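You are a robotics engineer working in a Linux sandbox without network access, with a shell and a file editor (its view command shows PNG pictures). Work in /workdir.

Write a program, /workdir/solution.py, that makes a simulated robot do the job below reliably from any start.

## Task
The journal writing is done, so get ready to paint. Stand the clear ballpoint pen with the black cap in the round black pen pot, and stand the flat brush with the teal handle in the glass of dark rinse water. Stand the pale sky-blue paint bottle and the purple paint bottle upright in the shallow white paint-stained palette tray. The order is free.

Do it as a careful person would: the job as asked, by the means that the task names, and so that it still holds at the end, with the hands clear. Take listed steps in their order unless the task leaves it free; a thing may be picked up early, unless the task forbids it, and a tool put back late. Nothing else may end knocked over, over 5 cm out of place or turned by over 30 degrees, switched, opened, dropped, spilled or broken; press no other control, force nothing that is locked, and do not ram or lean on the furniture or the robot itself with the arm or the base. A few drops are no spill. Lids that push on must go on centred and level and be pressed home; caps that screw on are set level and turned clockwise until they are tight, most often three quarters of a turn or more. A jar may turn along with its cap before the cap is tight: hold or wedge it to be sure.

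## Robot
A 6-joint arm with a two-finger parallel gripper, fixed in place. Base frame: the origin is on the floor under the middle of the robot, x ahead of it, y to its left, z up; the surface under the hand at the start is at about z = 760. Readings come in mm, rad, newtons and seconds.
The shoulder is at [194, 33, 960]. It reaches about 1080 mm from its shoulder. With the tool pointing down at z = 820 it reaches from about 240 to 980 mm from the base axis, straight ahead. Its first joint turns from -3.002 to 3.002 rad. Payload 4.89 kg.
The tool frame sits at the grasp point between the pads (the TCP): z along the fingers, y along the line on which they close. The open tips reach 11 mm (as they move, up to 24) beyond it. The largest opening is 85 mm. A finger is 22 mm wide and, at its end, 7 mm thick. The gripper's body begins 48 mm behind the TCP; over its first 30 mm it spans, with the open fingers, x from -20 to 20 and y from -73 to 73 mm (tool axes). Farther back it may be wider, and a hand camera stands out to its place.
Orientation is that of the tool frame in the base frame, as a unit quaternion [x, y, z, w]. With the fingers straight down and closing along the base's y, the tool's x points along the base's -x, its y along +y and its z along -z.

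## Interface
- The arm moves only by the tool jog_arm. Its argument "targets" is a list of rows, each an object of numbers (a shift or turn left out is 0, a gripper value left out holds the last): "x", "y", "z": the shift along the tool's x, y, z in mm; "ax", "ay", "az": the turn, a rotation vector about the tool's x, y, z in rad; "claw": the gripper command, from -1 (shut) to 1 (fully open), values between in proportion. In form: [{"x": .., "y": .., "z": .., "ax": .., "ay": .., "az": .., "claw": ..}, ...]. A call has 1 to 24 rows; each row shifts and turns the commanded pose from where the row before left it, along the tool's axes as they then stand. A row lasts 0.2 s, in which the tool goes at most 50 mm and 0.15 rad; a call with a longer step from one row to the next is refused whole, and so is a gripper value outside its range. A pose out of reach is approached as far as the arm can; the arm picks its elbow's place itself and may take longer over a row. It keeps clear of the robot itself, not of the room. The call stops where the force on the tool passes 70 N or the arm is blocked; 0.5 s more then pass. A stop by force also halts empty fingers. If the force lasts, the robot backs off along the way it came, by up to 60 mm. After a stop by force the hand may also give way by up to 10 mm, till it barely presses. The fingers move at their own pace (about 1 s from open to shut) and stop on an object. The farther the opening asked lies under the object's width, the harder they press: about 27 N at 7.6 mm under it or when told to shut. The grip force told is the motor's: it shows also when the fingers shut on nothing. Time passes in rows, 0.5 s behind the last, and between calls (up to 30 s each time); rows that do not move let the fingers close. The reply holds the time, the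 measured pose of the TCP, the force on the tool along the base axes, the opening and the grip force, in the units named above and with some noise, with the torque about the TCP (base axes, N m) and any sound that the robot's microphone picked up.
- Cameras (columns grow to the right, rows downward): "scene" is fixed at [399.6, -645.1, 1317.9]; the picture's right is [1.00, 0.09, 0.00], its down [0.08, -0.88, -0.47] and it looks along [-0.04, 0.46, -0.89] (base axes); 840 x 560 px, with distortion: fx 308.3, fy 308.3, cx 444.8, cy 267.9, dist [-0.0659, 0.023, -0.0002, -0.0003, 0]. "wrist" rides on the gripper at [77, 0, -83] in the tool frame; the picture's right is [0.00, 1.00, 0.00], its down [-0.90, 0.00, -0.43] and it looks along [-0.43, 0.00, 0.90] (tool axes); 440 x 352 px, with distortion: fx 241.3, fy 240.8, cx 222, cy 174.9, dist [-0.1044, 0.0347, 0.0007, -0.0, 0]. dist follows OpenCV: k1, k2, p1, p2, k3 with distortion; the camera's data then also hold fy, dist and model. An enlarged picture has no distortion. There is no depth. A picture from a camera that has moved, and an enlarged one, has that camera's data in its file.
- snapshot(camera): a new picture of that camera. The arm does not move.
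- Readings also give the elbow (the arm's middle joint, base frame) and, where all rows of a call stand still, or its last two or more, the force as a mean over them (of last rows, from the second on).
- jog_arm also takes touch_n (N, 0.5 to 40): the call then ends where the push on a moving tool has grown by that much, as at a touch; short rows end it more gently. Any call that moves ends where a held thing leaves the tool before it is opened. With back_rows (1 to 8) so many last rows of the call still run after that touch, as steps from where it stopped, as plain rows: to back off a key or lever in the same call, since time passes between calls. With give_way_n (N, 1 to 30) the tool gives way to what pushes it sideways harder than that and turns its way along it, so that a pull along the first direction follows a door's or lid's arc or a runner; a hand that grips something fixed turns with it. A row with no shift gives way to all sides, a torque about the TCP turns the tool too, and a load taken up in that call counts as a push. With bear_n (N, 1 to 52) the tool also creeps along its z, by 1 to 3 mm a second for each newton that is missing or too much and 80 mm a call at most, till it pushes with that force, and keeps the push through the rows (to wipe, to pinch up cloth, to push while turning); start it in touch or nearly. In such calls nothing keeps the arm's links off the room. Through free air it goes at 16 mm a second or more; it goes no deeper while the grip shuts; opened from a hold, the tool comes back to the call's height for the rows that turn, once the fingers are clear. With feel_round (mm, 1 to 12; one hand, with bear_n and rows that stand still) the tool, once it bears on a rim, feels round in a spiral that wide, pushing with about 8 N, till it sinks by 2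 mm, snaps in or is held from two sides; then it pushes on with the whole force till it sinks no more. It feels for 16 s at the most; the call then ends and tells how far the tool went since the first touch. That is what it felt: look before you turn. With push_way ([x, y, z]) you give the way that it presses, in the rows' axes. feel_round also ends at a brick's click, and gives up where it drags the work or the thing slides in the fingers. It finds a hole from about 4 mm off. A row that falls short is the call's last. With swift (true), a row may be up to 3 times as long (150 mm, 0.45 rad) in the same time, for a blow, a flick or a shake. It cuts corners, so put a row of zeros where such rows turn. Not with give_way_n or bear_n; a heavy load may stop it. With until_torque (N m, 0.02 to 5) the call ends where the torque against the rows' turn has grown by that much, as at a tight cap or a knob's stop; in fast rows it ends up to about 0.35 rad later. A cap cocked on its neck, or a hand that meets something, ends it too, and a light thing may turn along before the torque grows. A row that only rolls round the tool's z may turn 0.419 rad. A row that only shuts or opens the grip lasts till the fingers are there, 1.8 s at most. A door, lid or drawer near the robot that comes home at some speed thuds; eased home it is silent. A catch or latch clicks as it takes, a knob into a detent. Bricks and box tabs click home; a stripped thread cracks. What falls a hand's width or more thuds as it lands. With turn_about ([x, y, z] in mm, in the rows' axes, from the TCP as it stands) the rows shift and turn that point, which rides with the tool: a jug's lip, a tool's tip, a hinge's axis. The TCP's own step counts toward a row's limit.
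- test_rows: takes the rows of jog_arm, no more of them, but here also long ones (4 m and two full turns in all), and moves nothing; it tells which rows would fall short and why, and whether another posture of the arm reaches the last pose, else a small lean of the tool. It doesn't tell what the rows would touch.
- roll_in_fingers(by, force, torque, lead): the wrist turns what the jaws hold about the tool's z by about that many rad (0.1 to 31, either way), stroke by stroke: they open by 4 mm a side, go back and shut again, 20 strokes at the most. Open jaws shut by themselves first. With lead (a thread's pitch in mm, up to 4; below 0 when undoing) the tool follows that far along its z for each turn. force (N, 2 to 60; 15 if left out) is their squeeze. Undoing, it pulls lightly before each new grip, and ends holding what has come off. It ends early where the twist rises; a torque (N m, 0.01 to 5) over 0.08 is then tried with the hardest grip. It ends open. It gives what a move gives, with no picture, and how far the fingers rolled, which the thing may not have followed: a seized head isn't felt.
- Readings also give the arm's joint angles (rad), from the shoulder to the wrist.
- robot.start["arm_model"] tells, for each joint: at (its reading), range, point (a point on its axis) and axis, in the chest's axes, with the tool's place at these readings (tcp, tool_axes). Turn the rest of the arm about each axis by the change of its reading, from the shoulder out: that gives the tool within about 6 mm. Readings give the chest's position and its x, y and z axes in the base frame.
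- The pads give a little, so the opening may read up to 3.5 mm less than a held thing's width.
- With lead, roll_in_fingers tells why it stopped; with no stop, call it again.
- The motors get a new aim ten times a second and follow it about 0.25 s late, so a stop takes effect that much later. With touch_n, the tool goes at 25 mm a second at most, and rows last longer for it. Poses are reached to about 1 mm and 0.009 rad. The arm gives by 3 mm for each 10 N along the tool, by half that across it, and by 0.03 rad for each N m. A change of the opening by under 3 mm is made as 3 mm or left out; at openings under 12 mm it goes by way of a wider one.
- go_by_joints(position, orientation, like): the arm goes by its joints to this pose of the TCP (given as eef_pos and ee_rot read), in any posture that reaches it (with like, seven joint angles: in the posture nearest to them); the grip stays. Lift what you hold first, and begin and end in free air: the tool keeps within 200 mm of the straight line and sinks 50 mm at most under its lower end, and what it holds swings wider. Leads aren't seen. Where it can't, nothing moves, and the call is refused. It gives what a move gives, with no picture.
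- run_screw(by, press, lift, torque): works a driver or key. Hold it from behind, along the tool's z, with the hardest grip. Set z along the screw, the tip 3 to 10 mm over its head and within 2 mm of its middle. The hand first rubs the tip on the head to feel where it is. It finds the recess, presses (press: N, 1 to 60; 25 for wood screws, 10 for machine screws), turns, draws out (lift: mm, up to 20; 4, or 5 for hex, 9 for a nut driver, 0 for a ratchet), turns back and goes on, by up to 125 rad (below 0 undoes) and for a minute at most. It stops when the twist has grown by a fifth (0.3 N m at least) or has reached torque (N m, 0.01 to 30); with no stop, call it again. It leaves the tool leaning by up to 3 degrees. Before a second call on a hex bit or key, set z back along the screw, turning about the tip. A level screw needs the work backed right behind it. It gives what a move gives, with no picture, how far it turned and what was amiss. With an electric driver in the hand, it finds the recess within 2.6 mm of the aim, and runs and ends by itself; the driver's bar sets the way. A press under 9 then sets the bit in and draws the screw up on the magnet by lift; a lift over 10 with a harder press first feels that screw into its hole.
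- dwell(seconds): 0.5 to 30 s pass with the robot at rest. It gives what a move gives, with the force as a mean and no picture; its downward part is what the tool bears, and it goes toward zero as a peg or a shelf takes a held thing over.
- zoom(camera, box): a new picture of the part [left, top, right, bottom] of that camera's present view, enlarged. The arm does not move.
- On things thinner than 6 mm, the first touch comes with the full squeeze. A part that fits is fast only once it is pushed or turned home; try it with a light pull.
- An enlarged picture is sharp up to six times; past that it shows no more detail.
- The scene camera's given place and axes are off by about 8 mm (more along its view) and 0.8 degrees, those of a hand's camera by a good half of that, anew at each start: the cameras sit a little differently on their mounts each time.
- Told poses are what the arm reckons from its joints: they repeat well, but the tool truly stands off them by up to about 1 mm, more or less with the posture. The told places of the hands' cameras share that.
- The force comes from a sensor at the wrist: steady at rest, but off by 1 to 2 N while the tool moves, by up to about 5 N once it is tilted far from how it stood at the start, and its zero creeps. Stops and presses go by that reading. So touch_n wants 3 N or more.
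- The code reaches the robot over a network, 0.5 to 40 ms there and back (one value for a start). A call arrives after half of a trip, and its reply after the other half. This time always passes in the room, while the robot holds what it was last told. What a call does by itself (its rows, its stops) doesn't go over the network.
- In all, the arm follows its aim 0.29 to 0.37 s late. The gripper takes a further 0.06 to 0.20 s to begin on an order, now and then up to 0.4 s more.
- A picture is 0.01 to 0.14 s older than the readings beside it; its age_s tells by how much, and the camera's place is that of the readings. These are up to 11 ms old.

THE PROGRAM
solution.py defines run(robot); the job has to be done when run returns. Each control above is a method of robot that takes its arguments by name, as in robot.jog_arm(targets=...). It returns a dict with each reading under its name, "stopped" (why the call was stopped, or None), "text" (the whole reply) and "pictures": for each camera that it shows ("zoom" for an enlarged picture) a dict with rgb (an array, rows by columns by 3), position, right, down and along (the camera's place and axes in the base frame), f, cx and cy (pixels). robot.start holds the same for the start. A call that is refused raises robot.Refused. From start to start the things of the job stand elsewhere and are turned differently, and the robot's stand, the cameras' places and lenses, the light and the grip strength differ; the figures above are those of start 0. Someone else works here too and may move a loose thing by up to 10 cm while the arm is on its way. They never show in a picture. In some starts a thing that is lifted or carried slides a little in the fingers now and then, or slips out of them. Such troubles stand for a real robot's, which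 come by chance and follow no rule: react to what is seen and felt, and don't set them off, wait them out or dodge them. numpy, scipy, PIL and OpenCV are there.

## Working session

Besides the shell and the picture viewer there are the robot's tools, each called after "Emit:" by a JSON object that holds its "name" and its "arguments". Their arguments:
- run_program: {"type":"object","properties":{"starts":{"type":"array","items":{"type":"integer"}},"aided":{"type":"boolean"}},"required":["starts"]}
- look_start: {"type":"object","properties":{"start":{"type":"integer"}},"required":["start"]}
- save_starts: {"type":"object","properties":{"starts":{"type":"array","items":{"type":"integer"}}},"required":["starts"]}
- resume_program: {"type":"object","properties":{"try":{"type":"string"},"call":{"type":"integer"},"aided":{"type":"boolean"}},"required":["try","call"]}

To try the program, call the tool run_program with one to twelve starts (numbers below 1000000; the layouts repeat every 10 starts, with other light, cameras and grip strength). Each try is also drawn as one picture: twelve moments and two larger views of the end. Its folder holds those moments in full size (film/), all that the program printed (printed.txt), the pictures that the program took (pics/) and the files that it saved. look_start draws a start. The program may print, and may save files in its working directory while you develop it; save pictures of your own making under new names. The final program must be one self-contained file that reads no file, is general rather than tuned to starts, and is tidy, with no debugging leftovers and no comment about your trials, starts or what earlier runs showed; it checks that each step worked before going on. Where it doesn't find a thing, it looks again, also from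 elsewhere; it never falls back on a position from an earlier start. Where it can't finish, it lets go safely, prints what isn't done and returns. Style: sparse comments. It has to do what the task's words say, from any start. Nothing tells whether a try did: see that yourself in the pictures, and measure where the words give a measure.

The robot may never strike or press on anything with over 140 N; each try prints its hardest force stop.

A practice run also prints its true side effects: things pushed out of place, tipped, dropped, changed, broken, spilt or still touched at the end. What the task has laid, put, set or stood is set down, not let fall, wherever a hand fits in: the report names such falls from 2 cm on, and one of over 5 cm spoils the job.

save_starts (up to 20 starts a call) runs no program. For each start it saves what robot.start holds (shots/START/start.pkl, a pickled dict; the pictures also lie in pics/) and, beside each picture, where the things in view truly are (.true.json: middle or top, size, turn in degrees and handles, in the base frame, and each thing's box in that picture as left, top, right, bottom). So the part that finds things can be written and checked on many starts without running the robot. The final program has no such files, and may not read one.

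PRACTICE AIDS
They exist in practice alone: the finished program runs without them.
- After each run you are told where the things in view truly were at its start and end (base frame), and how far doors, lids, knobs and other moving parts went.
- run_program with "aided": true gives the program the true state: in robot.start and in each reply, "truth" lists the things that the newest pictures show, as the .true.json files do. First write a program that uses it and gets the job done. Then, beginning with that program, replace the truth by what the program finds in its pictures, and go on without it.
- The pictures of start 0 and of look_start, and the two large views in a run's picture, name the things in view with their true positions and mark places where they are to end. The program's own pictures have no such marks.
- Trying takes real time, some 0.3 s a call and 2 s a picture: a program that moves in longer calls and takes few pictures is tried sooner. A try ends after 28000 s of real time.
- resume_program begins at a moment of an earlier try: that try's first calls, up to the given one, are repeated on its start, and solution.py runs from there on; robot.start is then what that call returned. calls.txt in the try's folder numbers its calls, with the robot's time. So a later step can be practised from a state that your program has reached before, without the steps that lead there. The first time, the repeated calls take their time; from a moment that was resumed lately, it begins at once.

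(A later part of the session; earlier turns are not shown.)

View /tmp/m1.png

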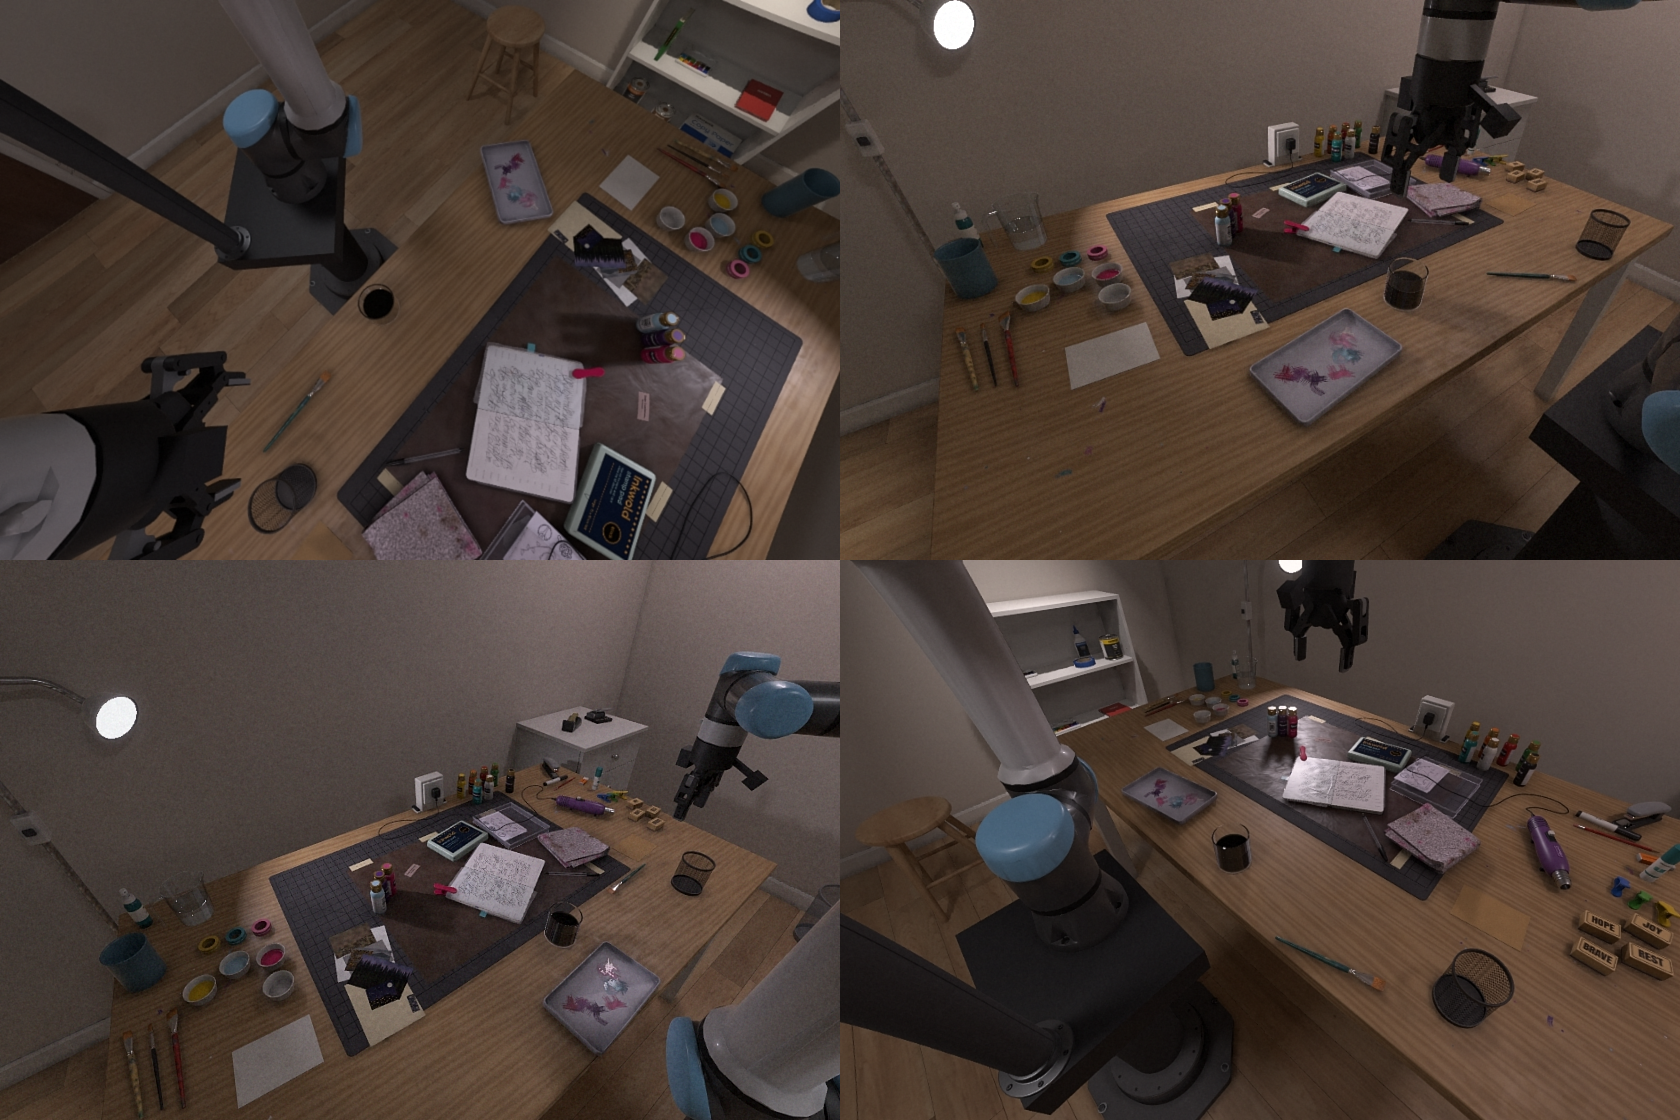

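View /tmp/m2.png

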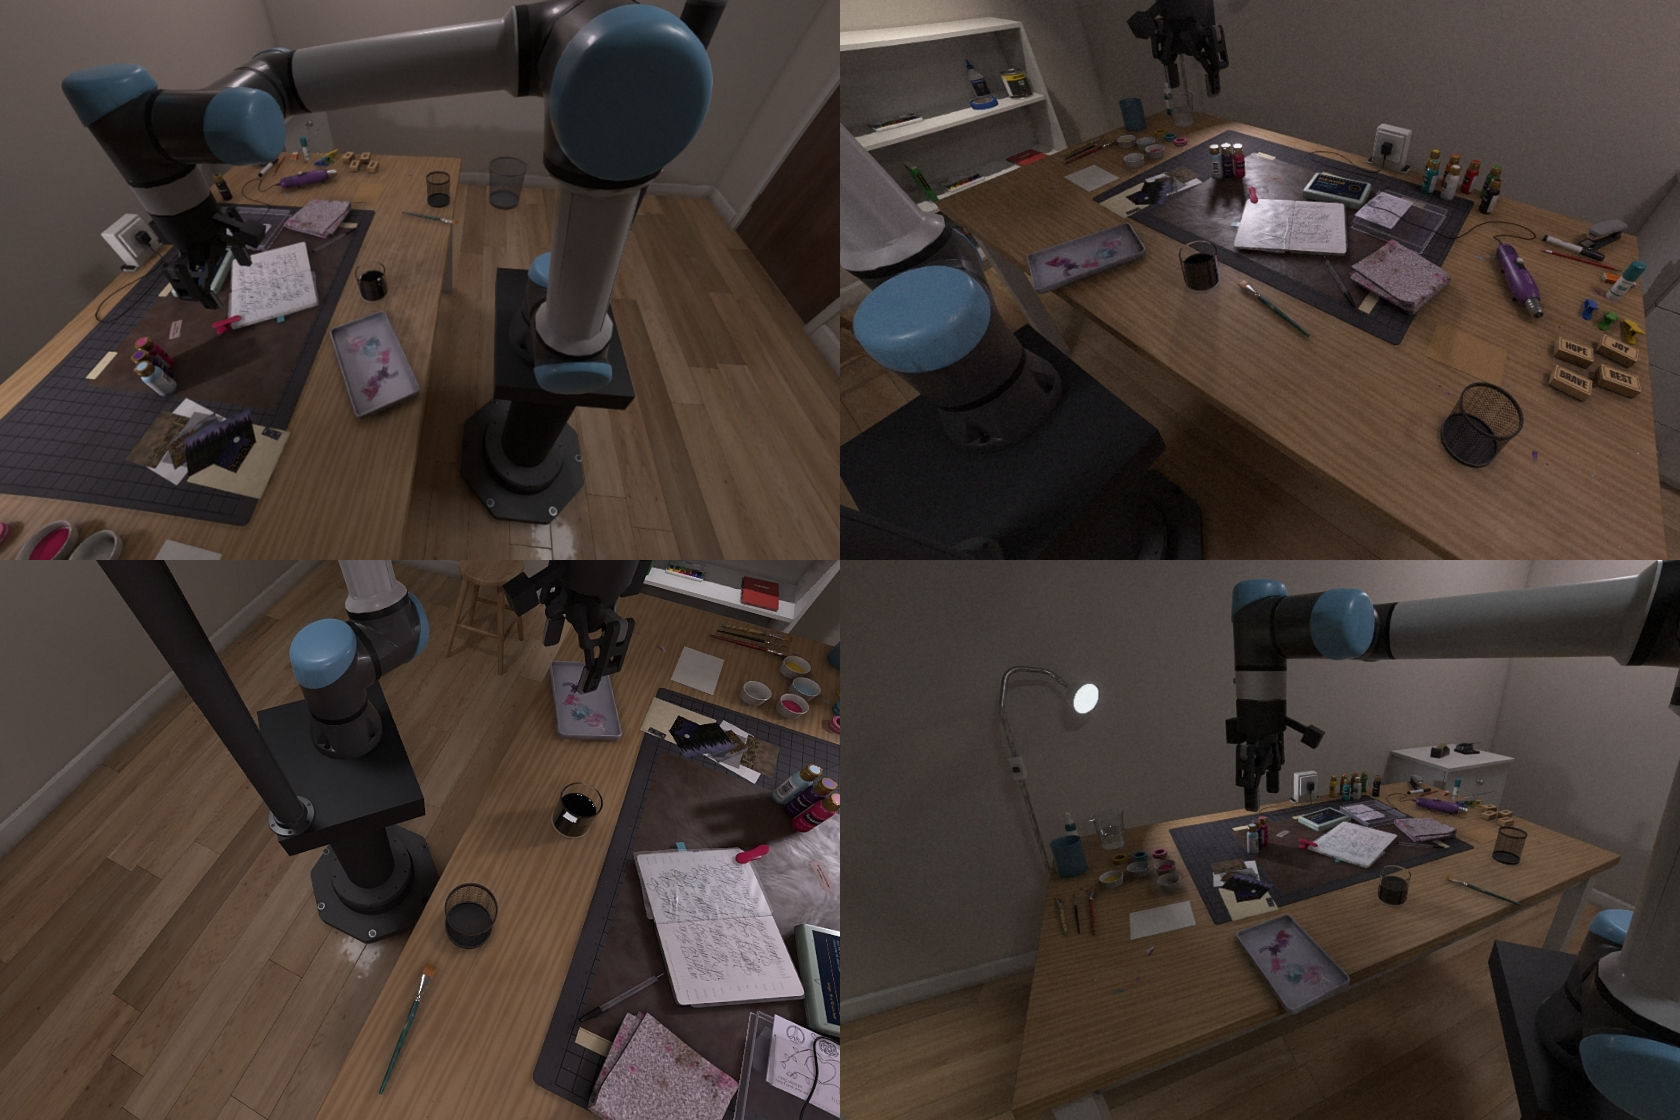

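```bash
cd /workdir; python3 -c "
import pickle,json
for i in range(20):
    s=pickle.load(open(f'shots/{i}/start.pkl','rb'))
    P=s['pictures']
    print(i,s['eef_pos'],s['ee_rot'],s['joint angles'],s['chest position'], P['scene']['position'],P['scene']['f'], P['wrist']['f'],P['wrist']['rgb'].shape,s['arm_model']['point'][0])
    seen=set()
    for c in ('scene','wrist'):
      for t in json.load(open(f'shots/{i}/pics/000_{c}.true.json'))['things']:
        k=(t['name'],str(t.get('centre',t.get('top'))))
        if k in seen: continue
        seen.add(k)
        if 'size' not in t: print('    ',t); continue
        if t['name']=='pen cap': continue
        print('    ',t['name'],t.get('centre',t.get('top')),t['yaw'])
"

```

```text
0 [312.7, -465.0, 1155.3] [0.0, 1.0, -0.001, 0.0] [-1.328, 0.047, 0.0, 1.492, 1.539, 1.571, -1.33] [-0.0, -0.1, 960.0] [ 399.6 -645.1 1317.9] 308.3 241.3 (352, 440, 3) [60.0, 0.0, 0.0]
     ballpoint pen [363.0, -661.0, 768.0] -175.0
     pen pot [161.0, -467.0, 809.0] -179.0
     flat brush [14.0, -586.0, 765.0] 49.0
     rinse glass [424.0, -341.0, 800.0] 29.0
     paint bottle [867.0, -438.0, 807.0] 37.0
     palette tray [606.0, -57.0, 764.0] -112.0
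     paint bottle [869.0, -473.0, 807.0] -73.0
1 [251.9, -465.8, 1083.6] [0.0, 1.0, 0.0, 0.0] [-1.449, -0.003, 0.0, 1.726, 1.723, 1.571, -1.449] [-0.0, 0.2, 959.9] [ 399.3 -645.7 1317.7] 376.2 241.3 (352, 440, 3) [60.0, 0.0, 0.0]
     ballpoint pen [327.0, -697.0, 768.0] -175.0
     pen pot [45.0, -702.0, 809.0] -79.0
     flat brush [148.0, -469.0, 765.0] -25.0
     rinse glass [385.0, -358.0, 800.0] -10.0
     paint bottle [832.0, -474.0, 807.0] 37.0
     palette tray [574.0, -59.0, 764.0] 139.0
     paint bottle [833.0, -508.0, 807.0] -73.0
     {'name': 'journal front pages', 'centre': [550.0, -578.0, 771.0], 'handles': [[520.0, -501.0, 770.0]], 'moves': 'turns', 'axis': [-0.96, 0.28, 0.0], 'pivot': [530.0, -643.0, 776.0], 'now': 180.8, 'shut_open': [0.0, 183.0], 'box': [462, 332, 642, 498]}
2 [431.7, -394.3, 1178.3] [0.001, 1.0, 0.001, 0.0] [-1.065, 0.082, 0.0, 1.395, 1.475, 1.571, -1.063] [-0.1, 0.1, 959.8] [ 225.5  494.5 1480.2] 394.5 241.3 (352, 440, 3) [60.0, 0.0, 0.0]
     ballpoint pen [724.0, -261.0, 768.0] -130.0
     pen pot [455.0, -536.0, 809.0] 73.0
     flat brush [494.0, -277.0, 765.0] -174.0
     rinse glass [417.0, -156.0, 800.0] 93.0
     paint bottle [923.0, 253.0, 807.0] 82.0
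     palette tray [449.0, 186.0, 764.0] -106.0
     paint bottle [949.0, 230.0, 807.0] -28.0
3 [602.4, -3.6, 1121.3] [0.0, 1.0, 0.0, 0.0] [-0.257, 0.08, 0.0, 1.541, 1.621, 1.571, -0.255] [-0.2, 0.1, 959.9] [  55.6 -494.5 1320.2] 384.8 241.3 (352, 440, 3) [60.0, 0.0, 0.0]
     ballpoint pen [674.0, -311.0, 768.0] -130.0
     pen pot [538.0, -468.0, 811.0] 95.0
     flat brush [337.0, -472.0, 765.0] 104.0
     rinse glass [511.0, -118.0, 800.0] 75.0
     paint bottle [873.0, 203.0, 807.0] 82.0
     palette tray [382.0, 81.0, 764.0] 80.0
     paint bottle [898.0, 180.0, 807.0] -28.0
     {'name': 'journal front pages', 'centre': [748.0, -70.0, 771.0], 'handles': [[672.0, -37.0, 770.0]], 'moves': 'turns', 'axis': [-0.88, -0.48, 0.0], 'pivot': [780.0, -130.0, 776.0], 'now': 180.8, 'shut_open': [0.0, 183.0], 'box': [483, 198, 552, 256]}
     {'name': 'pink clip jaw', 'centre': [821.0, 24.0, 783.0], 'handles': [[839.0, 42.0, 790.0]], 'moves': 'turns', 'axis': [-0.7, 0.71, -0.01], 'pivot': [827.0, 30.0, 779.0], 'now': 11.9, 'shut_open': [0.0, 34.0], 'box': [505, 186, 513, 204]}
     pink clip [823.0, 26.0, 771.0] -136.0
     palette tray [382.0, 81.0, 769.0] 80.0
     {'name': 'blue paint flip lid', 'centre': [873.0, 203.0, 859.0], 'handles': [[884.0, 213.0, 860.0]], 'moves': 'turns', 'axis': [0.67, -0.74, 0.0], 'pivot': [863.0, 194.0, 856.0], 'now': -0.0, 'shut_open': [0.0, 150.0], 'box': [468, 141, 478, 146]}
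     paint bottle cap [873.0, 203.0, 848.0] 82.0
     {'name': 'pink paint flip lid', 'centre': [916.0, 149.0, 859.0], 'handles': [[910.0, 137.0, 860.0]], 'moves': 'turns', 'axis': [-0.91, 0.42, 0.0], 'pivot': [922.0, 162.0, 856.0], 'now': -0.0, 'shut_open': [0.0, 150.0], 'box': [492, 142, 502, 148]}
     {'name': 'purple paint flip lid', 'centre': [899.0, 180.0, 859.0], 'handles': [[911.0, 186.0, 860.0]], 'moves': 'turns', 'axis': [0.45, -0.89, 0.0], 'pivot': [886.0, 173.0, 856.0], 'now': -0.0, 'shut_open': [0.0, 150.0], 'box': [480, 141, 489, 146]}
     paint bottle cap [898.0, 180.0, 848.0] -28.0
4 [189.7, -540.2, 1143.3] [0.001, 1.0, 0.0, 0.0] [-1.58, 0.112, 0.0, 1.452, 1.562, 1.571, -1.578] [-0.0, 0.0, 960.2] [ 400.2 -496.6 1477.2] 308.3 241.3 (352, 440, 3) [60.0, 0.0, 0.0]
     ballpoint pen [363.0, -661.0, 768.0] -175.0
     pen pot [87.0, -699.0, 809.0] 104.0
     flat brush [81.0, -558.0, 765.0] 49.0
     rinse glass [270.0, -349.0, 800.0] 21.0
     paint bottle [867.0, -438.0, 807.0] 37.0
     palette tray [625.0, -34.0, 764.0] -84.0
     paint bottle [869.0, -473.0, 807.0] -73.0
5 [394.6, 215.3, 1093.0] [0.001, 1.0, 0.001, 0.001] [0.229, -0.278, 0.0, 1.936, 1.66, 1.571, 0.229] [-0.0, -0.1, 960.0] [  57.3  645.6 1320.9] 421.9 241.3 (352, 440, 3) [60.0, 0.0, 0.0]
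     ballpoint pen [674.0, -211.0, 768.0] -130.0
     pen pot [368.0, -457.0, 809.0] 174.0
     flat brush [391.0, -219.0, 765.0] -127.0
     rinse glass [490.0, 86.0, 800.0] -87.0
     paint bottle [873.0, 303.0, 807.0] 82.0
     palette tray [434.0, 318.0, 764.0] -82.0
     paint bottle [898.0, 280.0, 807.0] -28.0
     palette tray [434.0, 318.0, 769.0] -82.0
     {'name': 'pebble picture offcut', 'centre': [600.0, 365.0, 764.0], 'corners': [[621.0, 369.0, 764.0], [582.0, 377.0, 764.0], [579.0, 361.0, 764.0], [618.0, 353.0, 763.0]], 'top_z': 764.0, 'own_corners': [[582.0, 377.0, 764.0], [579.0, 361.0, 764.0], [618.0, 353.0, 763.0], [621.0, 369.0, 764.0]], 'lies_open': 1.0, 'box': [410, 310, 424, 324]}
6 [451.8, -295.0, 1093.8] [0.0, 1.0, 0.0, 0.0] [-0.922, -0.04, 0.0, 1.737, 1.695, 1.571, -0.922] [0.1, 0.1, 959.9] [ 227.1  495.1 1481.1] 362.2 241.3 (352, 440, 3) [60.0, 0.0, 0.0]
     ballpoint pen [674.0, -261.0, 768.0] -130.0
     pen pot [439.0, -506.0, 809.0] 111.0
     flat brush [559.0, -395.0, 765.0] 92.0
     rinse glass [540.0, -70.0, 800.0] 61.0
     paint bottle [873.0, 253.0, 807.0] 82.0
     palette tray [382.0, -22.0, 764.0] -86.0
     paint bottle [898.0, 230.0, 807.0] -28.0
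     palette tray [382.0, -22.0, 769.0] -86.0
     {'name': 'paint towel', 'centre': [750.0, -379.0, 774.0], 'corners': [[848.0, -322.0, 772.0], [696.0, -281.0, 766.0], [657.0, -436.0, 788.0], [805.0, -473.0, 765.0]], 'top_z': 798.0, 'own_corners': [[696.0, -281.0, 766.0], [690.0, -290.0, 772.0], [677.0, -292.0, 776.0], [702.0, -282.0, 783.0]], 'lies_open': 0.27, 'box': [537, 267, 610, 309]}
7 [543.8, -136.4, 1148.7] [-0.001, 1.0, 0.0, 0.001] [-0.545, -0.019, 0.0, 1.574, 1.559, 1.571, -0.546] [-0.1, 0.1, 960.2] [  55.5 -494.9 1319.9] 334.1 241.3 (352, 440, 3) [60.0, 0.0, 0.0]
     ballpoint pen [624.0, -261.0, 768.0] -130.0
     pen pot [384.0, -568.0, 809.0] -1.0
     flat brush [298.0, -370.0, 765.0] -75.0
     rinse glass [348.0, -79.0, 800.0] 60.0
     paint bottle [823.0, 253.0, 807.0] 82.0
     palette tray [386.0, 229.0, 764.0] -82.0
     paint bottle [849.0, 230.0, 807.0] -28.0
     {'name': 'journal front pages', 'centre': [697.0, -21.0, 771.0], 'handles': [[622.0, 13.0, 770.0]], 'moves': 'turns', 'axis': [-0.88, -0.48, 0.0], 'pivot': [730.0, -80.0, 776.0], 'now': 180.8, 'shut_open': [0.0, 183.0], 'box': [439, 196, 501, 247]}
     {'name': 'written journal page', 'centre': [762.0, -139.0, 775.0], 'handles': [[732.0, -230.0, 775.0]], 'moves': 'turns', 'axis': [-0.88, -0.48, 0.0], 'pivot': [730.0, -80.0, 776.0], 'now': -0.0, 'shut_open': [0.0, 181.0], 'box': [492, 201, 544, 251]}
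     art journal [765.0, -139.0, 769.0] -61.0
8 [599.0, 153.0, 1090.0] [0.0, 1.0, 0.0, 0.0] [0.035, 0.131, 0.0, 1.566, 1.696, 1.571, 0.035] [-0.0, -0.1, 959.9] [ 220.7  492.6 1479.8] 358.9 241.3 (352, 440, 3) [60.0, 0.0, 0.0]
     ballpoint pen [674.0, -311.0, 768.0] -130.0
     pen pot [367.0, -571.0, 809.0] 104.0
     flat brush [386.0, -468.0, 765.0] 168.0
     rinse glass [487.0, -127.0, 800.0] 18.0
     paint bottle [873.0, 203.0, 807.0] 82.0
     palette tray [439.0, 81.0, 764.0] -58.0
     paint bottle [899.0, 180.0, 807.0] -28.0
     {'name': 'pebble picture offcut', 'centre': [600.0, 265.0, 764.0], 'corners': [[621.0, 269.0, 764.0], [582.0, 277.0, 764.0], [579.0, 261.0, 764.0], [618.0, 253.0, 763.0]], 'top_z': 764.0, 'own_corners': [[582.0, 277.0, 764.0], [579.0, 261.0, 764.0], [618.0, 253.0, 763.0], [621.0, 269.0, 764.0]], 'lies_open': 1.0, 'box': [261, 427, 282, 441]}
     {'name': 'blue paint flip lid', 'centre': [873.0, 203.0, 859.0], 'handles': [[884.0, 213.0, 860.0]], 'moves': 'turns', 'axis': [0.67, -0.74, 0.0], 'pivot': [863.0, 193.0, 856.0], 'now': -0.0, 'shut_open': [0.0, 150.0], 'box': [133, 361, 151, 374]}
     {'name': 'night picture', 'centre': [655.0, 309.0, 764.0], 'corners': [[685.0, 334.0, 764.0], [635.0, 343.0, 764.0], [625.0, 284.0, 764.0], [674.0, 275.0, 764.0]], 'top_z': 765.0, 'own_corners': [[635.0, 343.0, 764.0], [625.0, 284.0, 764.0], [674.0, 275.0, 764.0], [685.0, 334.0, 764.0]], 'lies_open': 1.0, 'box': [214, 433, 257, 474]}
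     {'name': 'cream paper sheet', 'centre': [642.0, 312.0, 763.0], 'corners': [[721.0, 368.0, 763.0], [571.0, 377.0, 763.0], [564.0, 257.0, 763.0], [713.0, 248.0, 763.0]], 'top_z': 764.0, 'own_corners': [[571.0, 377.0, 763.0], [564.0, 257.0, 763.0], [713.0, 248.0, 763.0], [721.0, 368.0, 763.0]], 'lies_open': 1.0, 'box': [186, 423, 292, 499]}
     {'name': 'tree picture', 'centre': [697.0, 292.0, 765.0], 'corners': [[771.0, 298.0, 766.0], [722.0, 361.0, 764.0], [623.0, 285.0, 764.0], [672.0, 222.0, 763.0]], 'top_z': 766.0, 'own_corners': [[722.0, 361.0, 764.0], [623.0, 285.0, 764.0], [672.0, 222.0, 763.0], [771.0, 298.0, 766.0]], 'lies_open': 1.0, 'box': [183, 407, 258, 479]}
     paint bottle cap [873.0, 203.0, 848.0] 82.0
     palette tray [439.0, 81.0, 769.0] -58.0
     {'name': 'purple paint flip lid', 'centre': [899.0, 180.0, 859.0], 'handles': [[911.0, 186.0, 860.0]], 'moves': 'turns', 'axis': [0.45, -0.89, 0.0], 'pivot': [886.0, 173.0, 856.0], 'now': -0.0, 'shut_open': [0.0, 150.0], 'box': [130, 350, 147, 363]}
     paint bottle cap [899.0, 180.0, 848.0] -28.0
9 [534.4, 5.6, 1137.9] [0.0, 1.0, 0.003, 0.0] [-0.278, -0.087, 0.0, 1.665, 1.576, 1.566, -0.278] [-0.1, -0.1, 960.1] [  56.5 -495.6 1320.3] 381.7 241.3 (352, 440, 3) [60.0, 0.0, 0.0]
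     ballpoint pen [624.0, -261.0, 768.0] -130.0
     pen pot [418.0, -598.0, 809.0] -79.0
     flat brush [474.0, -198.0, 765.0] 78.0
     rinse glass [456.0, -27.0, 800.0] 55.0
     paint bottle [823.0, 253.0, 807.0] 82.0
     palette tray [361.0, 246.0, 764.0] -22.0
     paint bottle [848.0, 230.0, 807.0] -28.0
     {'name': 'journal front pages', 'centre': [698.0, -20.0, 771.0], 'handles': [[622.0, 13.0, 770.0]], 'moves': 'turns', 'axis': [-0.88, -0.48, 0.0], 'pivot': [730.0, -80.0, 776.0], 'now': 180.8, 'shut_open': [0.0, 183.0], 'box': [390, 198, 456, 253]}
     {'name': 'pink clip jaw', 'centre': [771.0, 74.0, 783.0], 'handles': [[789.0, 92.0, 790.0]], 'moves': 'turns', 'axis': [-0.7, 0.71, -0.01], 'pivot': [777.0, 80.0, 779.0], 'now': 11.9, 'shut_open': [0.0, 34.0], 'box': [409, 187, 418, 204]}
     pink clip [773.0, 76.0, 771.0] -136.0
10 [341.9, -293.9, 1132.6] [-0.001, 1.0, 0.0, -0.001] [-1.141, -0.255, 0.0, 1.817, 1.562, 1.573, -1.143] [-0.1, -0.0, 959.9] [  51.8 -645.1 1478. ] 419.5 241.3 (352, 440, 3) [60.0, 0.0, 0.0]
     ballpoint pen [363.0, -661.0, 768.0] -175.0
     pen pot [161.0, -467.0, 809.0] -179.0
     flat brush [14.0, -586.0, 765.0] 49.0
     rinse glass [424.0, -341.0, 800.0] 29.0
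     paint bottle [867.0, -438.0, 807.0] 37.0
     palette tray [606.0, -57.0, 764.0] -112.0
     paint bottle [869.0, -473.0, 807.0] -73.0
11 [613.2, -34.9, 1130.5] [0.0, 1.0, 0.0, 0.001] [-0.307, 0.108, 0.0, 1.489, 1.597, 1.571, -0.307] [-0.1, 0.0, 960.0] [ 403.1  490.9 1323. ] 366.8 241.3 (352, 440, 3) [60.0, 0.0, 0.0]
     ballpoint pen [327.0, -696.0, 768.0] -175.0
     pen pot [45.0, -702.0, 809.0] -79.0
     flat brush [148.0, -469.0, 765.0] -25.0
     rinse glass [385.0, -358.0, 800.0] -10.0
     paint bottle [832.0, -474.0, 807.0] 37.0
     palette tray [574.0, -59.0, 764.0] 139.0
     paint bottle [833.0, -508.0, 807.0] -73.0
     palette tray [574.0, -59.0, 769.0] 139.0
     {'name': 'pebble picture offcut', 'centre': [683.0, -237.0, 764.0], 'corners': [[700.0, -249.0, 764.0], [678.0, -216.0, 764.0], [665.0, -225.0, 764.0], [687.0, -258.0, 763.0]], 'top_z': 764.0, 'own_corners': [[678.0, -216.0, 764.0], [665.0, -225.0, 764.0], [687.0, -258.0, 763.0], [700.0, -249.0, 764.0]], 'lies_open': 1.0, 'box': [426, 338, 435, 347]}
     {'name': 'cream paper sheet', 'centre': [746.0, -233.0, 763.0], 'corners': [[840.0, -249.0, 763.0], [741.0, -137.0, 763.0], [651.0, -216.0, 763.0], [750.0, -329.0, 763.0]], 'top_z': 764.0, 'own_corners': [[741.0, -137.0, 763.0], [651.0, -216.0, 763.0], [750.0, -329.0, 763.0], [840.0, -249.0, 763.0]], 'lies_open': 1.0, 'box': [378, 328, 439, 361]}
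     {'name': 'night picture', 'centre': [752.0, -244.0, 764.0], 'corners': [[791.0, -247.0, 764.0], [763.0, -206.0, 764.0], [714.0, -241.0, 764.0], [742.0, -282.0, 764.0]], 'top_z': 765.0, 'own_corners': [[763.0, -206.0, 764.0], [714.0, -241.0, 764.0], [742.0, -282.0, 764.0], [791.0, -247.0, 764.0]], 'lies_open': 1.0, 'box': [394, 329, 420, 343]}
12 [572.0, -147.4, 1124.2] [0.001, 1.0, 0.0, 0.0] [-0.534, 0.056, 0.0, 1.56, 1.618, 1.571, -0.532] [-0.1, -0.0, 960.2] [ 225.2 -495.5 1319.2] 320.6 241.3 (352, 440, 3) [60.0, 0.0, 0.0]
     ballpoint pen [724.0, -261.0, 768.0] -130.0
     pen pot [455.0, -536.0, 809.0] 73.0
     flat brush [494.0, -277.0, 765.0] -174.0
     rinse glass [417.0, -156.0, 800.0] 93.0
     paint bottle [923.0, 253.0, 807.0] 82.0
     palette tray [449.0, 186.0, 764.0] -106.0
     paint bottle [949.0, 230.0, 807.0] -28.0
     {'name': 'journal front pages', 'centre': [797.0, -21.0, 771.0], 'handles': [[722.0, 13.0, 770.0]], 'moves': 'turns', 'axis': [-0.88, -0.48, 0.0], 'pivot': [830.0, -80.0, 776.0], 'now': 180.8, 'shut_open': [0.0, 183.0], 'box': [418, 174, 481, 226]}
13 [564.8, 88.1, 1144.3] [0.0, 1.0, 0.001, 0.0] [-0.093, 0.007, 0.0, 1.56, 1.566, 1.569, -0.093] [-0.1, 0.1, 960.0] [ 224.3 -644.1 1319.6] 308.3 241.3 (352, 440, 3) [60.0, 0.0, 0.0]
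     ballpoint pen [674.0, -311.0, 768.0] -130.0
     pen pot [538.0, -468.0, 811.0] 95.0
     flat brush [337.0, -472.0, 765.0] 104.0
     rinse glass [511.0, -118.0, 800.0] 75.0
     paint bottle [873.0, 203.0, 807.0] 82.0
     palette tray [382.0, 81.0, 764.0] 80.0
     paint bottle [898.0, 180.0, 807.0] -28.0
     {'name': 'pebble picture offcut', 'centre': [600.0, 265.0, 764.0], 'corners': [[621.0, 269.0, 764.0], [582.0, 277.0, 764.0], [579.0, 261.0, 764.0], [618.0, 253.0, 763.0]], 'top_z': 764.0, 'own_corners': [[582.0, 277.0, 764.0], [579.0, 261.0, 764.0], [618.0, 253.0, 763.0], [621.0, 269.0, 764.0]], 'lies_open': 1.0, 'box': [374, 176, 386, 182]}
     palette tray [382.0, 81.0, 769.0] 80.0
     {'name': 'blue paint flip lid', 'centre': [873.0, 203.0, 859.0], 'handles': [[884.0, 213.0, 860.0]], 'moves': 'turns', 'axis': [0.67, -0.74, 0.0], 'pivot': [863.0, 194.0, 856.0], 'now': -0.0, 'shut_open': [0.0, 150.0], 'box': [452, 137, 460, 142]}
     paint bottle cap [873.0, 203.0, 848.0] 82.0
     {'name': 'journal front pages', 'centre': [748.0, -70.0, 771.0], 'handles': [[672.0, -37.0, 770.0]], 'moves': 'turns', 'axis': [-0.88, -0.48, 0.0], 'pivot': [780.0, -130.0, 776.0], 'now': 180.8, 'shut_open': [0.0, 183.0], 'box': [440, 187, 510, 238]}
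     {'name': 'pink clip jaw', 'centre': [821.0, 24.0, 783.0], 'handles': [[839.0, 42.0, 790.0]], 'moves': 'turns', 'axis': [-0.7, 0.71, -0.01], 'pivot': [827.0, 30.0, 779.0], 'now': 11.9, 'shut_open': [0.0, 34.0], 'box': [471, 178, 479, 193]}
     {'name': 'purple paint flip lid', 'centre': [899.0, 180.0, 859.0], 'handles': [[911.0, 186.0, 860.0]], 'moves': 'turns', 'axis': [0.45, -0.89, 0.0], 'pivot': [886.0, 173.0, 856.0], 'now': -0.0, 'shut_open': [0.0, 150.0], 'box': [462, 138, 470, 143]}
     {'name': 'night picture', 'centre': [655.0, 309.0, 764.0], 'corners': [[685.0, 335.0, 764.0], [635.0, 343.0, 764.0], [625.0, 284.0, 764.0], [674.0, 276.0, 764.0]], 'top_z': 765.0, 'own_corners': [[635.0, 343.0, 764.0], [625.0, 284.0, 764.0], [674.0, 276.0, 764.0], [685.0, 335.0, 764.0]], 'lies_open': 1.0, 'box': [380, 164, 398, 175]}
     {'name': 'cream paper sheet', 'centre': [642.0, 313.0, 763.0], 'corners': [[721.0, 368.0, 763.0], [571.0, 377.0, 763.0], [564.0, 257.0, 763.0], [713.0, 248.0, 763.0]], 'top_z': 764.0, 'own_corners': [[571.0, 377.0, 763.0], [564.0, 257.0, 763.0], [713.0, 248.0, 763.0], [721.0, 368.0, 763.0]], 'lies_open': 1.0, 'box': [359, 158, 410, 184]}
14 [425.7, -331.7, 1138.9] [0.0, 1.0, 0.001, 0.0] [-1.012, -0.038, 0.0, 1.62, 1.58, 1.571, -1.012] [0.1, -0.0, 960.0] [ 401.1  492.2 1480.2] 348.1 241.3 (352, 440, 3) [60.0, 0.0, 0.0]
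     ballpoint pen [363.0, -661.0, 768.0] -175.0
     pen pot [87.0, -699.0, 809.0] 104.0
     flat brush [81.0, -558.0, 765.0] 49.0
     rinse glass [270.0, -349.0, 800.0] 21.0
     paint bottle [867.0, -438.0, 807.0] 37.0
     palette tray [625.0, -34.0, 764.0] -84.0
     paint bottle [869.0, -473.0, 807.0] -73.0
15 [402.7, -350.9, 1073.5] [0.001, 1.0, 0.0, 0.0] [-1.073, -0.033, 0.0, 1.78, 1.747, 1.571, -1.073] [-0.1, 0.0, 960.0] [ 223.8  493.8 1319.6] 366.9 241.3 (352, 440, 3) [60.0, 0.0, 0.0]
     ballpoint pen [674.0, -211.0, 768.0] -130.0
     pen pot [368.0, -457.0, 809.0] 174.0
     flat brush [391.0, -219.0, 765.0] -127.0
     rinse glass [490.0, 86.0, 800.0] -87.0
     paint bottle [873.0, 303.0, 807.0] 82.0
     palette tray [434.0, 318.0, 764.0] -82.0
     paint bottle [898.0, 280.0, 807.0] -28.0
     kraft art board [632.0, -505.0, 761.0] 3.0
16 [524.1, -160.2, 1175.7] [0.0, 1.0, 0.0, 0.0] [-0.609, -0.044, 0.0, 1.529, 1.487, 1.571, -0.609] [0.1, 0.1, 959.9] [ 224.2 -644.6 1479.2] 372.8 241.3 (352, 440, 3) [60.0, 0.0, 0.0]
     ballpoint pen [674.0, -261.0, 768.0] -130.0
     pen pot [439.0, -506.0, 809.0] 111.0
     flat brush [559.0, -395.0, 765.0] 92.0
     rinse glass [540.0, -70.0, 800.0] 61.0
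     paint bottle [873.0, 253.0, 807.0] 82.0
     palette tray [382.0, -22.0, 764.0] -86.0
     paint bottle [899.0, 230.0, 807.0] -28.0
17 [437.3, -175.8, 1112.3] [0.0, 1.0, 0.0, 0.0] [-0.763, -0.232, 0.0, 1.852, 1.62, 1.571, -0.763] [0.2, 0.1, 959.9] [  56.4 -644.7 1320.7] 454.6 241.3 (352, 440, 3) [60.0, 0.0, 0.0]
     ballpoint pen [624.0, -261.0, 768.0] -130.0
     pen pot [384.0, -568.0, 809.0] -1.0
     flat brush [298.0, -370.0, 765.0] -75.0
     rinse glass [348.0, -79.0, 800.0] 60.0
     paint bottle [823.0, 253.0, 807.0] 82.0
     palette tray [386.0, 229.0, 764.0] -82.0
     paint bottle [849.0, 230.0, 807.0] -28.0
18 [554.2, 81.1, 1145.8] [0.0, 1.0, -0.001, 0.001] [-0.108, -0.023, 0.0, 1.587, 1.564, 1.571, -0.108] [0.0, -0.0, 959.8] [ 398.2 -643.6 1479.1] 357.3 241.3 (352, 440, 3) [60.0, 0.0, 0.0]
     ballpoint pen [674.0, -311.0, 768.0] -130.0
     pen pot [367.0, -571.0, 809.0] 104.0
     flat brush [386.0, -468.0, 765.0] 168.0
     rinse glass [487.0, -127.0, 800.0] 18.0
     paint bottle [873.0, 203.0, 807.0] 82.0
     palette tray [439.0, 81.0, 764.0] -58.0
     paint bottle [899.0, 180.0, 807.0] -28.0
     palette tray [439.0, 81.0, 769.0] -58.0
     {'name': 'pebble picture offcut', 'centre': [600.0, 265.0, 764.0], 'corners': [[621.0, 269.0, 764.0], [582.0, 277.0, 764.0], [579.0, 261.0, 764.0], [618.0, 253.0, 763.0]], 'top_z': 764.0, 'own_corners': [[582.0, 277.0, 764.0], [579.0, 261.0, 764.0], [618.0, 253.0, 763.0], [621.0, 269.0, 764.0]], 'lies_open': 1.0, 'box': [585, 209, 599, 216]}
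     {'name': 'blue paint flip lid', 'centre': [873.0, 203.0, 859.0], 'handles': [[884.0, 213.0, 860.0]], 'moves': 'turns', 'axis': [0.67, -0.74, 0.0], 'pivot': [863.0, 193.0, 856.0], 'now': -0.0, 'shut_open': [0.0, 150.0], 'box': [702, 217, 714, 225]}
     {'name': 'journal front pages', 'centre': [747.0, -71.0, 771.0], 'handles': [[672.0, -37.0, 770.0]], 'moves': 'turns', 'axis': [-0.88, -0.48, 0.0], 'pivot': [780.0, -130.0, 776.0], 'now': 180.8, 'shut_open': [0.0, 183.0], 'box': [597, 283, 709, 346]}
19 [331.2, 320.4, 1077.6] [0.0, 1.0, 0.0, 0.0] [0.545, -0.213, 0.0, 1.927, 1.714, 1.571, 0.545] [-0.0, 0.0, 959.9] [  53.1 -644.1 1479.1] 373.4 241.3 (352, 440, 3) [60.0, 0.0, 0.0]
     ballpoint pen [624.0, -261.0, 768.0] -130.0
     pen pot [418.0, -598.0, 809.0] -79.0
     flat brush [474.0, -198.0, 765.0] 78.0
     rinse glass [456.0, -27.0, 800.0] 55.0
     paint bottle [823.0, 253.0, 807.0] 82.0
     palette tray [361.0, 246.0, 764.0] -22.0
     paint bottle [848.0, 230.0, 807.0] -28.0
     palette tray [361.0, 246.0, 769.0] -22.0
     {'name': 'pebble picture offcut', 'centre': [550.0, 315.0, 764.0], 'corners': [[571.0, 319.0, 764.0], [532.0, 327.0, 764.0], [529.0, 311.0, 764.0], [568.0, 303.0, 763.0]], 'top_z': 764.0, 'own_corners': [[532.0, 327.0, 764.0], [529.0, 311.0, 764.0], [568.0, 303.0, 763.0], [571.0, 319.0, 764.0]], 'lies_open': 1.0, 'box': [433, 150, 446, 154]}
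     {'name': 'cream paper sheet', 'centre': [592.0, 363.0, 763.0], 'corners': [[671.0, 418.0, 763.0], [521.0, 427.0, 763.0], [514.0, 307.0, 763.0], [663.0, 298.0, 763.0]], 'top_z': 764.0, 'own_corners': [[521.0, 427.0, 763.0], [514.0, 307.0, 763.0], [663.0, 298.0, 763.0], [671.0, 418.0, 763.0]], 'lies_open': 1.0, 'box': [418, 129, 456, 156]}
     {'name': 'night picture', 'centre': [605.0, 359.0, 764.0], 'corners': [[635.0, 385.0, 764.0], [585.0, 393.0, 764.0], [575.0, 334.0, 764.0], [624.0, 326.0, 764.0]], 'top_z': 765.0, 'own_corners': [[585.0, 393.0, 764.0], [575.0, 334.0, 764.0], [624.0, 326.0, 764.0], [635.0, 385.0, 764.0]], 'lies_open': 1.0, 'box': [439, 136, 456, 147]}
     {'name': 'tree picture', 'centre': [647.0, 342.0, 765.0], 'corners': [[720.0, 348.0, 766.0], [672.0, 412.0, 764.0], [573.0, 335.0, 764.0], [621.0, 272.0, 763.0]], 'top_z': 766.0, 'own_corners': [[672.0, 412.0, 764.0], [573.0, 335.0, 764.0], [621.0, 272.0, 763.0], [720.0, 348.0, 766.0]], 'lies_open': 1.0, 'box': [443, 129, 478, 153]}
```

```bash
mkdir -p /workdir/dev && cd /workdir && cat > solution.py <<'EOF'
import numpy as np, time, pickle, os
from scipy.spatial.transform import Rotation as Rot

def pose(r):
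    return np.array(r['eef_pos'],float), Rot.from_quat(r['ee_rot']).as_matrix()

def down(yaw, tilt=0.0):
    return (Rot.from_euler('z',yaw)*Rot.from_euler('y',np.pi-tilt)).as_matrix()

class A:
    def __init__(s,robot):
        s.robot=robot; s.r=robot.start
    def go(s,p,R,claw=None,step=45,**kw):
        p0,R0=pose(s.r)
        rv=Rot.from_matrix(R0.T@R).as_rotvec()
        n=int(max(1,np.ceil(np.linalg.norm(p-p0)/step),np.ceil(np.linalg.norm(rv)/0.14)))
        rows=[]
        for i in range(n):
            Ri=R0@Rot.from_rotvec(rv*i/n).as_matrix()
            d=Ri.T@(p-p0)/n
            row=dict(x=d[0],y=d[1],z=d[2],ax=rv[0]/n,ay=rv[1]/n,az=rv[2]/n)
            row={k:float(v) for k,v in row.items()}
            if claw is not None: row['claw']=claw
            rows.append(row)
        for i in range(0,n,24):
            t=time.time()
            s.r=s.robot.jog_arm(targets=rows[i:i+24],**kw)
            print('jog',round(time.time()-t,2),list(s.r['pictures']),s.r['stopped'])
        p1,R1=pose(s.r)
        print('err',np.round(p1-p,1),np.round(Rot.from_matrix(R1.T@R).as_rotvec(),4),s.r['t'])

def run(robot):
    a=A(robot)
    print(os.getcwd(), [k for k in dir(robot) if not k.startswith('_')])
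    T={}
    for t in robot.start['truth']['things'] if isinstance(robot.start['truth'],dict) else robot.start['truth']:
        T.setdefault(t['name'],np.array(t.get('centre',t.get('top')),float))
    print(T)
    for name,h in (('ballpoint pen',880),('flat brush',880),('pen pot',960),('rinse glass',950),('palette tray',950),('paint bottle',950)):
        c=T[name]
        p=np.array([c[0],c[1],h]); 
        R=down(0,-0.0)
        if name=='paint bottle':
            p[:2]*=0.9
        a.go(np.array([*pose(a.r)[0][:2],1000.]),R)
        a.go(np.array([*p[:2],1000.]),R)
        a.go(p,R)
        print(a.r['text'])
        t=time.time(); r=robot.snapshot(camera='wrist'); print('snap',time.time()-t, r.keys(), r['text'])
        t=time.time(); r=robot.zoom(camera='wrist',box=[0,0,440,352]); print('zoom',time.time()-t,{k:(v.shape if k=='rgb' else v) for k,v in r['pictures']['zoom'].items()})
        t=time.time(); r=robot.zoom(camera='wrist',box=[110,60,330,280]); print('zoom',time.time()-t,{k:(v.shape if k=='rgb' else v) for k,v in r['pictures']['zoom'].items()})
    print(robot.test_rows(targets=[dict(x=-200.)]))
EOF
```

```text
(no output)
```

Emit:
{"name": "run_program", "arguments": {"starts": [6], "aided": true}}

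```text
start 6: the program ran to its end; ended at 26 s after 37 calls; force stops 0; side effects: none; picture: runs/002_start6/film.png
truly, at the start (base frame, mm): ballpoint pen middle [674.0, -261.0, 768.0], turned -130.0 degrees; pen pot middle [439.0, -506.0, 809.0], turned 111.0 degrees; flat brush middle [559.0, -395.0, 765.0], turned 92.0 degrees; rinse glass middle [540.0, -70.0, 800.0], turned 61.0 degrees; paint bottle middle [873.0, 253.0, 807.0], turned 82.0 degrees; palette tray top [382.0, -22.0, 764.0], turned -86.0 degrees; paint bottle middle [898.0, 230.0, 807.0], turned -28.0 degrees; pen cap middle [631.0, -315.0, 769.0], turned -130.0 degrees; palette tray middle [382.0, -22.0, 769.0], turned -86.0 degrees; paint towel middle [750.0, -379.0, 774.0], its own corners [[696.0, -281.0, 766.0], [690.0, -290.0, 772.0], [677.0, -292.0, 776.0], [702.0, -282.0, 783.0]], 27% lying open
truly, at the end (base frame, mm): ballpoint pen middle [674.0, -261.0, 768.0], turned -130.0 degrees; rinse glass middle [540.0, -70.0, 800.0], turned 61.0 degrees; paint bottle middle [873.0, 253.0, 807.0], turned 82.0 degrees; palette tray top [382.0, -22.0, 764.0], turned -86.0 degrees; paint bottle middle [898.0, 230.0, 807.0], turned -28.0 degrees; blue paint flip lid middle [873.0, 253.0, 859.0], turned to -0.0 degrees (shut 0.0, open 150.0); paint bottle cap middle [873.0, 253.0, 848.0], turned 82.0 degrees; purple paint flip lid middle [899.0, 230.0, 859.0], turned to -0.0 degrees (shut 0.0, open 150.0); paint bottle cap middle [898.0, 230.0, 848.0], turned -28.0 degrees; pink paint flip lid middle [916.0, 199.0, 859.0], turned to -0.0 degrees (shut 0.0, open 150.0); paint bottle cap middle [916.0, 200.0, 848.0], turned -15.0 degrees; paint bottle middle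 [916.0, 200.0, 807.0], turned -15.0 degrees; white paper sheet middle [778.0, 347.0, 763.0], its own corners [[735.0, 426.0, 763.0], [701.0, 301.0, 764.0], [821.0, 267.0, 763.0], [856.0, 393.0, 763.0]], 100% lying open; grey paper scrap middle [753.0, 345.0, 764.0], its own corners [[721.0, 397.0, 764.0], [715.0, 297.0, 764.0], [785.0, 293.0, 764.0], [791.0, 393.0, 764.0]], 100% lying open; lake picture middle [748.0, 346.0, 765.0], its own corners [[755.0, 403.0, 764.0], [692.0, 332.0, 764.0], [740.0, 289.0, 764.0], [804.0, 359.0, 764.0]], 100% lying open; old town picture middle [824.0, 353.0, 764.0], its own corners [[794.0, 406.0, 763.0], [784.0, 306.0, 764.0], [855.0, 299.0, 763.0], [865.0, 399.0, 763.0]], 100% lying open
truly, parts that move: written journal page turns from 0 (shut) to 181 (open) degrees: -0 at the start, -0 to -0 on the way, -0 at the end; journal front pages turns from 0 (shut) to 183 (open) degrees: 180.8 at the start, 180.8 to 180.8 on the way, 180.8 at the end; stamp case lid turns from 0 (shut) to 175 (open) degrees: -0 at the start, -0 to -0 on the way, -0 at the end; blank journal page turns from 0 (shut) to 181 (open) degrees: -0 at the start, -0 to -0 on the way, -0 at the end; pink clip jaw turns from 0 (shut) to 34 (open) degrees: 11.9 at the start, 11.9 to 11.9 on the way, 11.9 at the end; blue paint flip lid turns from 0 (shut) to 150 (open) degrees: -0 at the start, -0 to -0 on the way, -0 at the end; purple paint flip lid turns from 0 (shut) to 150 (open) degrees: -0 at the start, -0 to -0 on the way, -0 at the end; pink paint flip lid turns from 0 (shut) to 150 (open) degrees: -0 at the start, -0 to -0 on the way, -0 at the end
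, -395.0, 765.0], 'size': [200.0, 19.0, 11.0], 'yaw': 92.0, 'tilt': 0, 'foot_top_z': [760.0, 771.0]}, {'name': 'rinse glass', 'centre': [540.0, -70.0, 800.0], 'size': [77.0, 75.0, 80.0], 'yaw': 61.0, 'tilt': 0, 'foot_top_z': [760.0, 840.0]}, {'name': 'paint bottle', 'centre': [873.0, 253.0, 807.0], 'size': [35.0, 35.0, 88.0], 'yaw': 82.0, 'tilt': 0, 'foot_top_z': [763.0, 851.0]}, {'name': 'palette tray', 'top': [382.0, -22.0, 764.0], 'size': [234.0, 134.0], 'yaw': -86.0}, {'name': 'paint bottle', 'centre': [898.0, 230.0, 807.0], 'size': [35.0, 35.0, 88.0], 'yaw': -28.0, 'tilt': 0, 'foot_top_z': [763.0, 851.0]}, {'name': 'blue paint flip lid', 'centre': [873.0, 253.0, 859.0], 'handles': [[884.0, 263.0, 860.0]], 'moves': 'turns', 'axis': [0.67, -0.74, 0.0], 'pivot': [863.0, 244.0, 856.0], 'now': -0.0, 'shut_open': [0.0, 150.0]}, {'name': 'paint bottle cap', 'centre': [873.0, 253.0, 848.0], 'size': [28.0, 27.0, 15.0], 'yaw': 82.0, 'tilt': 0, 'foot_top_z': [840.0, 856.0]}, {'name': 'purple paint flip lid', 'centre': [899.0, 230.0, 859.0], 'handles': [[911.0, 236.0, 860.0]], 'moves': 'turns', 'axis': [0.45, -0.89, 0.0], 'pivot': [886.0, 223.0, 856.0], 'now': -0.0, 'shut_open': [0.0, 150.0]}, {'name': 'paint bottle cap', 'centre': [898.0, 230.0, 848.0], 'size': [28.0, 27.0, 15.0], 'yaw': -28.0, 'tilt': 0, 'foot_top_z': [840.0, 856.0]}, {'name': 'pink paint flip lid', 'centre': [916.0, 199.0, 859.0], 'handles': [[910.0, 187.0, 860.0]], 'moves': 'turns', 'axis': [-0.91, 0.42, 0.0], 'pivot': [922.0, 212.0, 856.0], 'now': -0.0, 'shut_open': [0.0, 150.0]}, {'name': 'paint bottle cap', 'centre': [916.0, 200.0, 848.0], 'size': [28.0, 27.0, 15.0], 'yaw': -15.0, 'tilt': 0, 'foot_top_z': [840.0, 856.0]}, {'name': 'paint bottle', 'centre': [916.0, 200.0, 807.0], 'size': [35.0, 35.0, 88.0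], 'yaw': -15.0, 'tilt': 0, 'foot_top_z': [763.0, 851.0]}, {'name': 'white paper sheet', 'centre': [778.0, 347.0, 763.0], 'corners': [[856.0, 393.0, 763.0], [735.0, 426.0, 763.0], [701.0, 301.0, 764.0], [821.0, 267.0, 763.0]], 'top_z': 764.0, 'own_corners': [[735.0, 426.0, 763.0], [701.0, 301.0, 764.0], [821.0, 267.0, 763.0], [856.0, 393.0, 763.0]], 'lies_open': 1.0}, {'name': 'grey paper scrap', 'centre': [753.0, 345.0, 764.0], 'corners': [[791.0, 393.0, 764.0], [721.0, 397.0, 764.0], [715.0, 297.0, 764.0], [785.0, 293.0, 764.0]], 'top_z': 765.0, 'own_corners': [[721.0, 397.0, 764.0], [715.0, 297.0, 764.0], [785.0, 293.0, 764.0], [791.0, 393.0, 764.0]], 'lies_open': 1.0}], 'pictures': {}}
```

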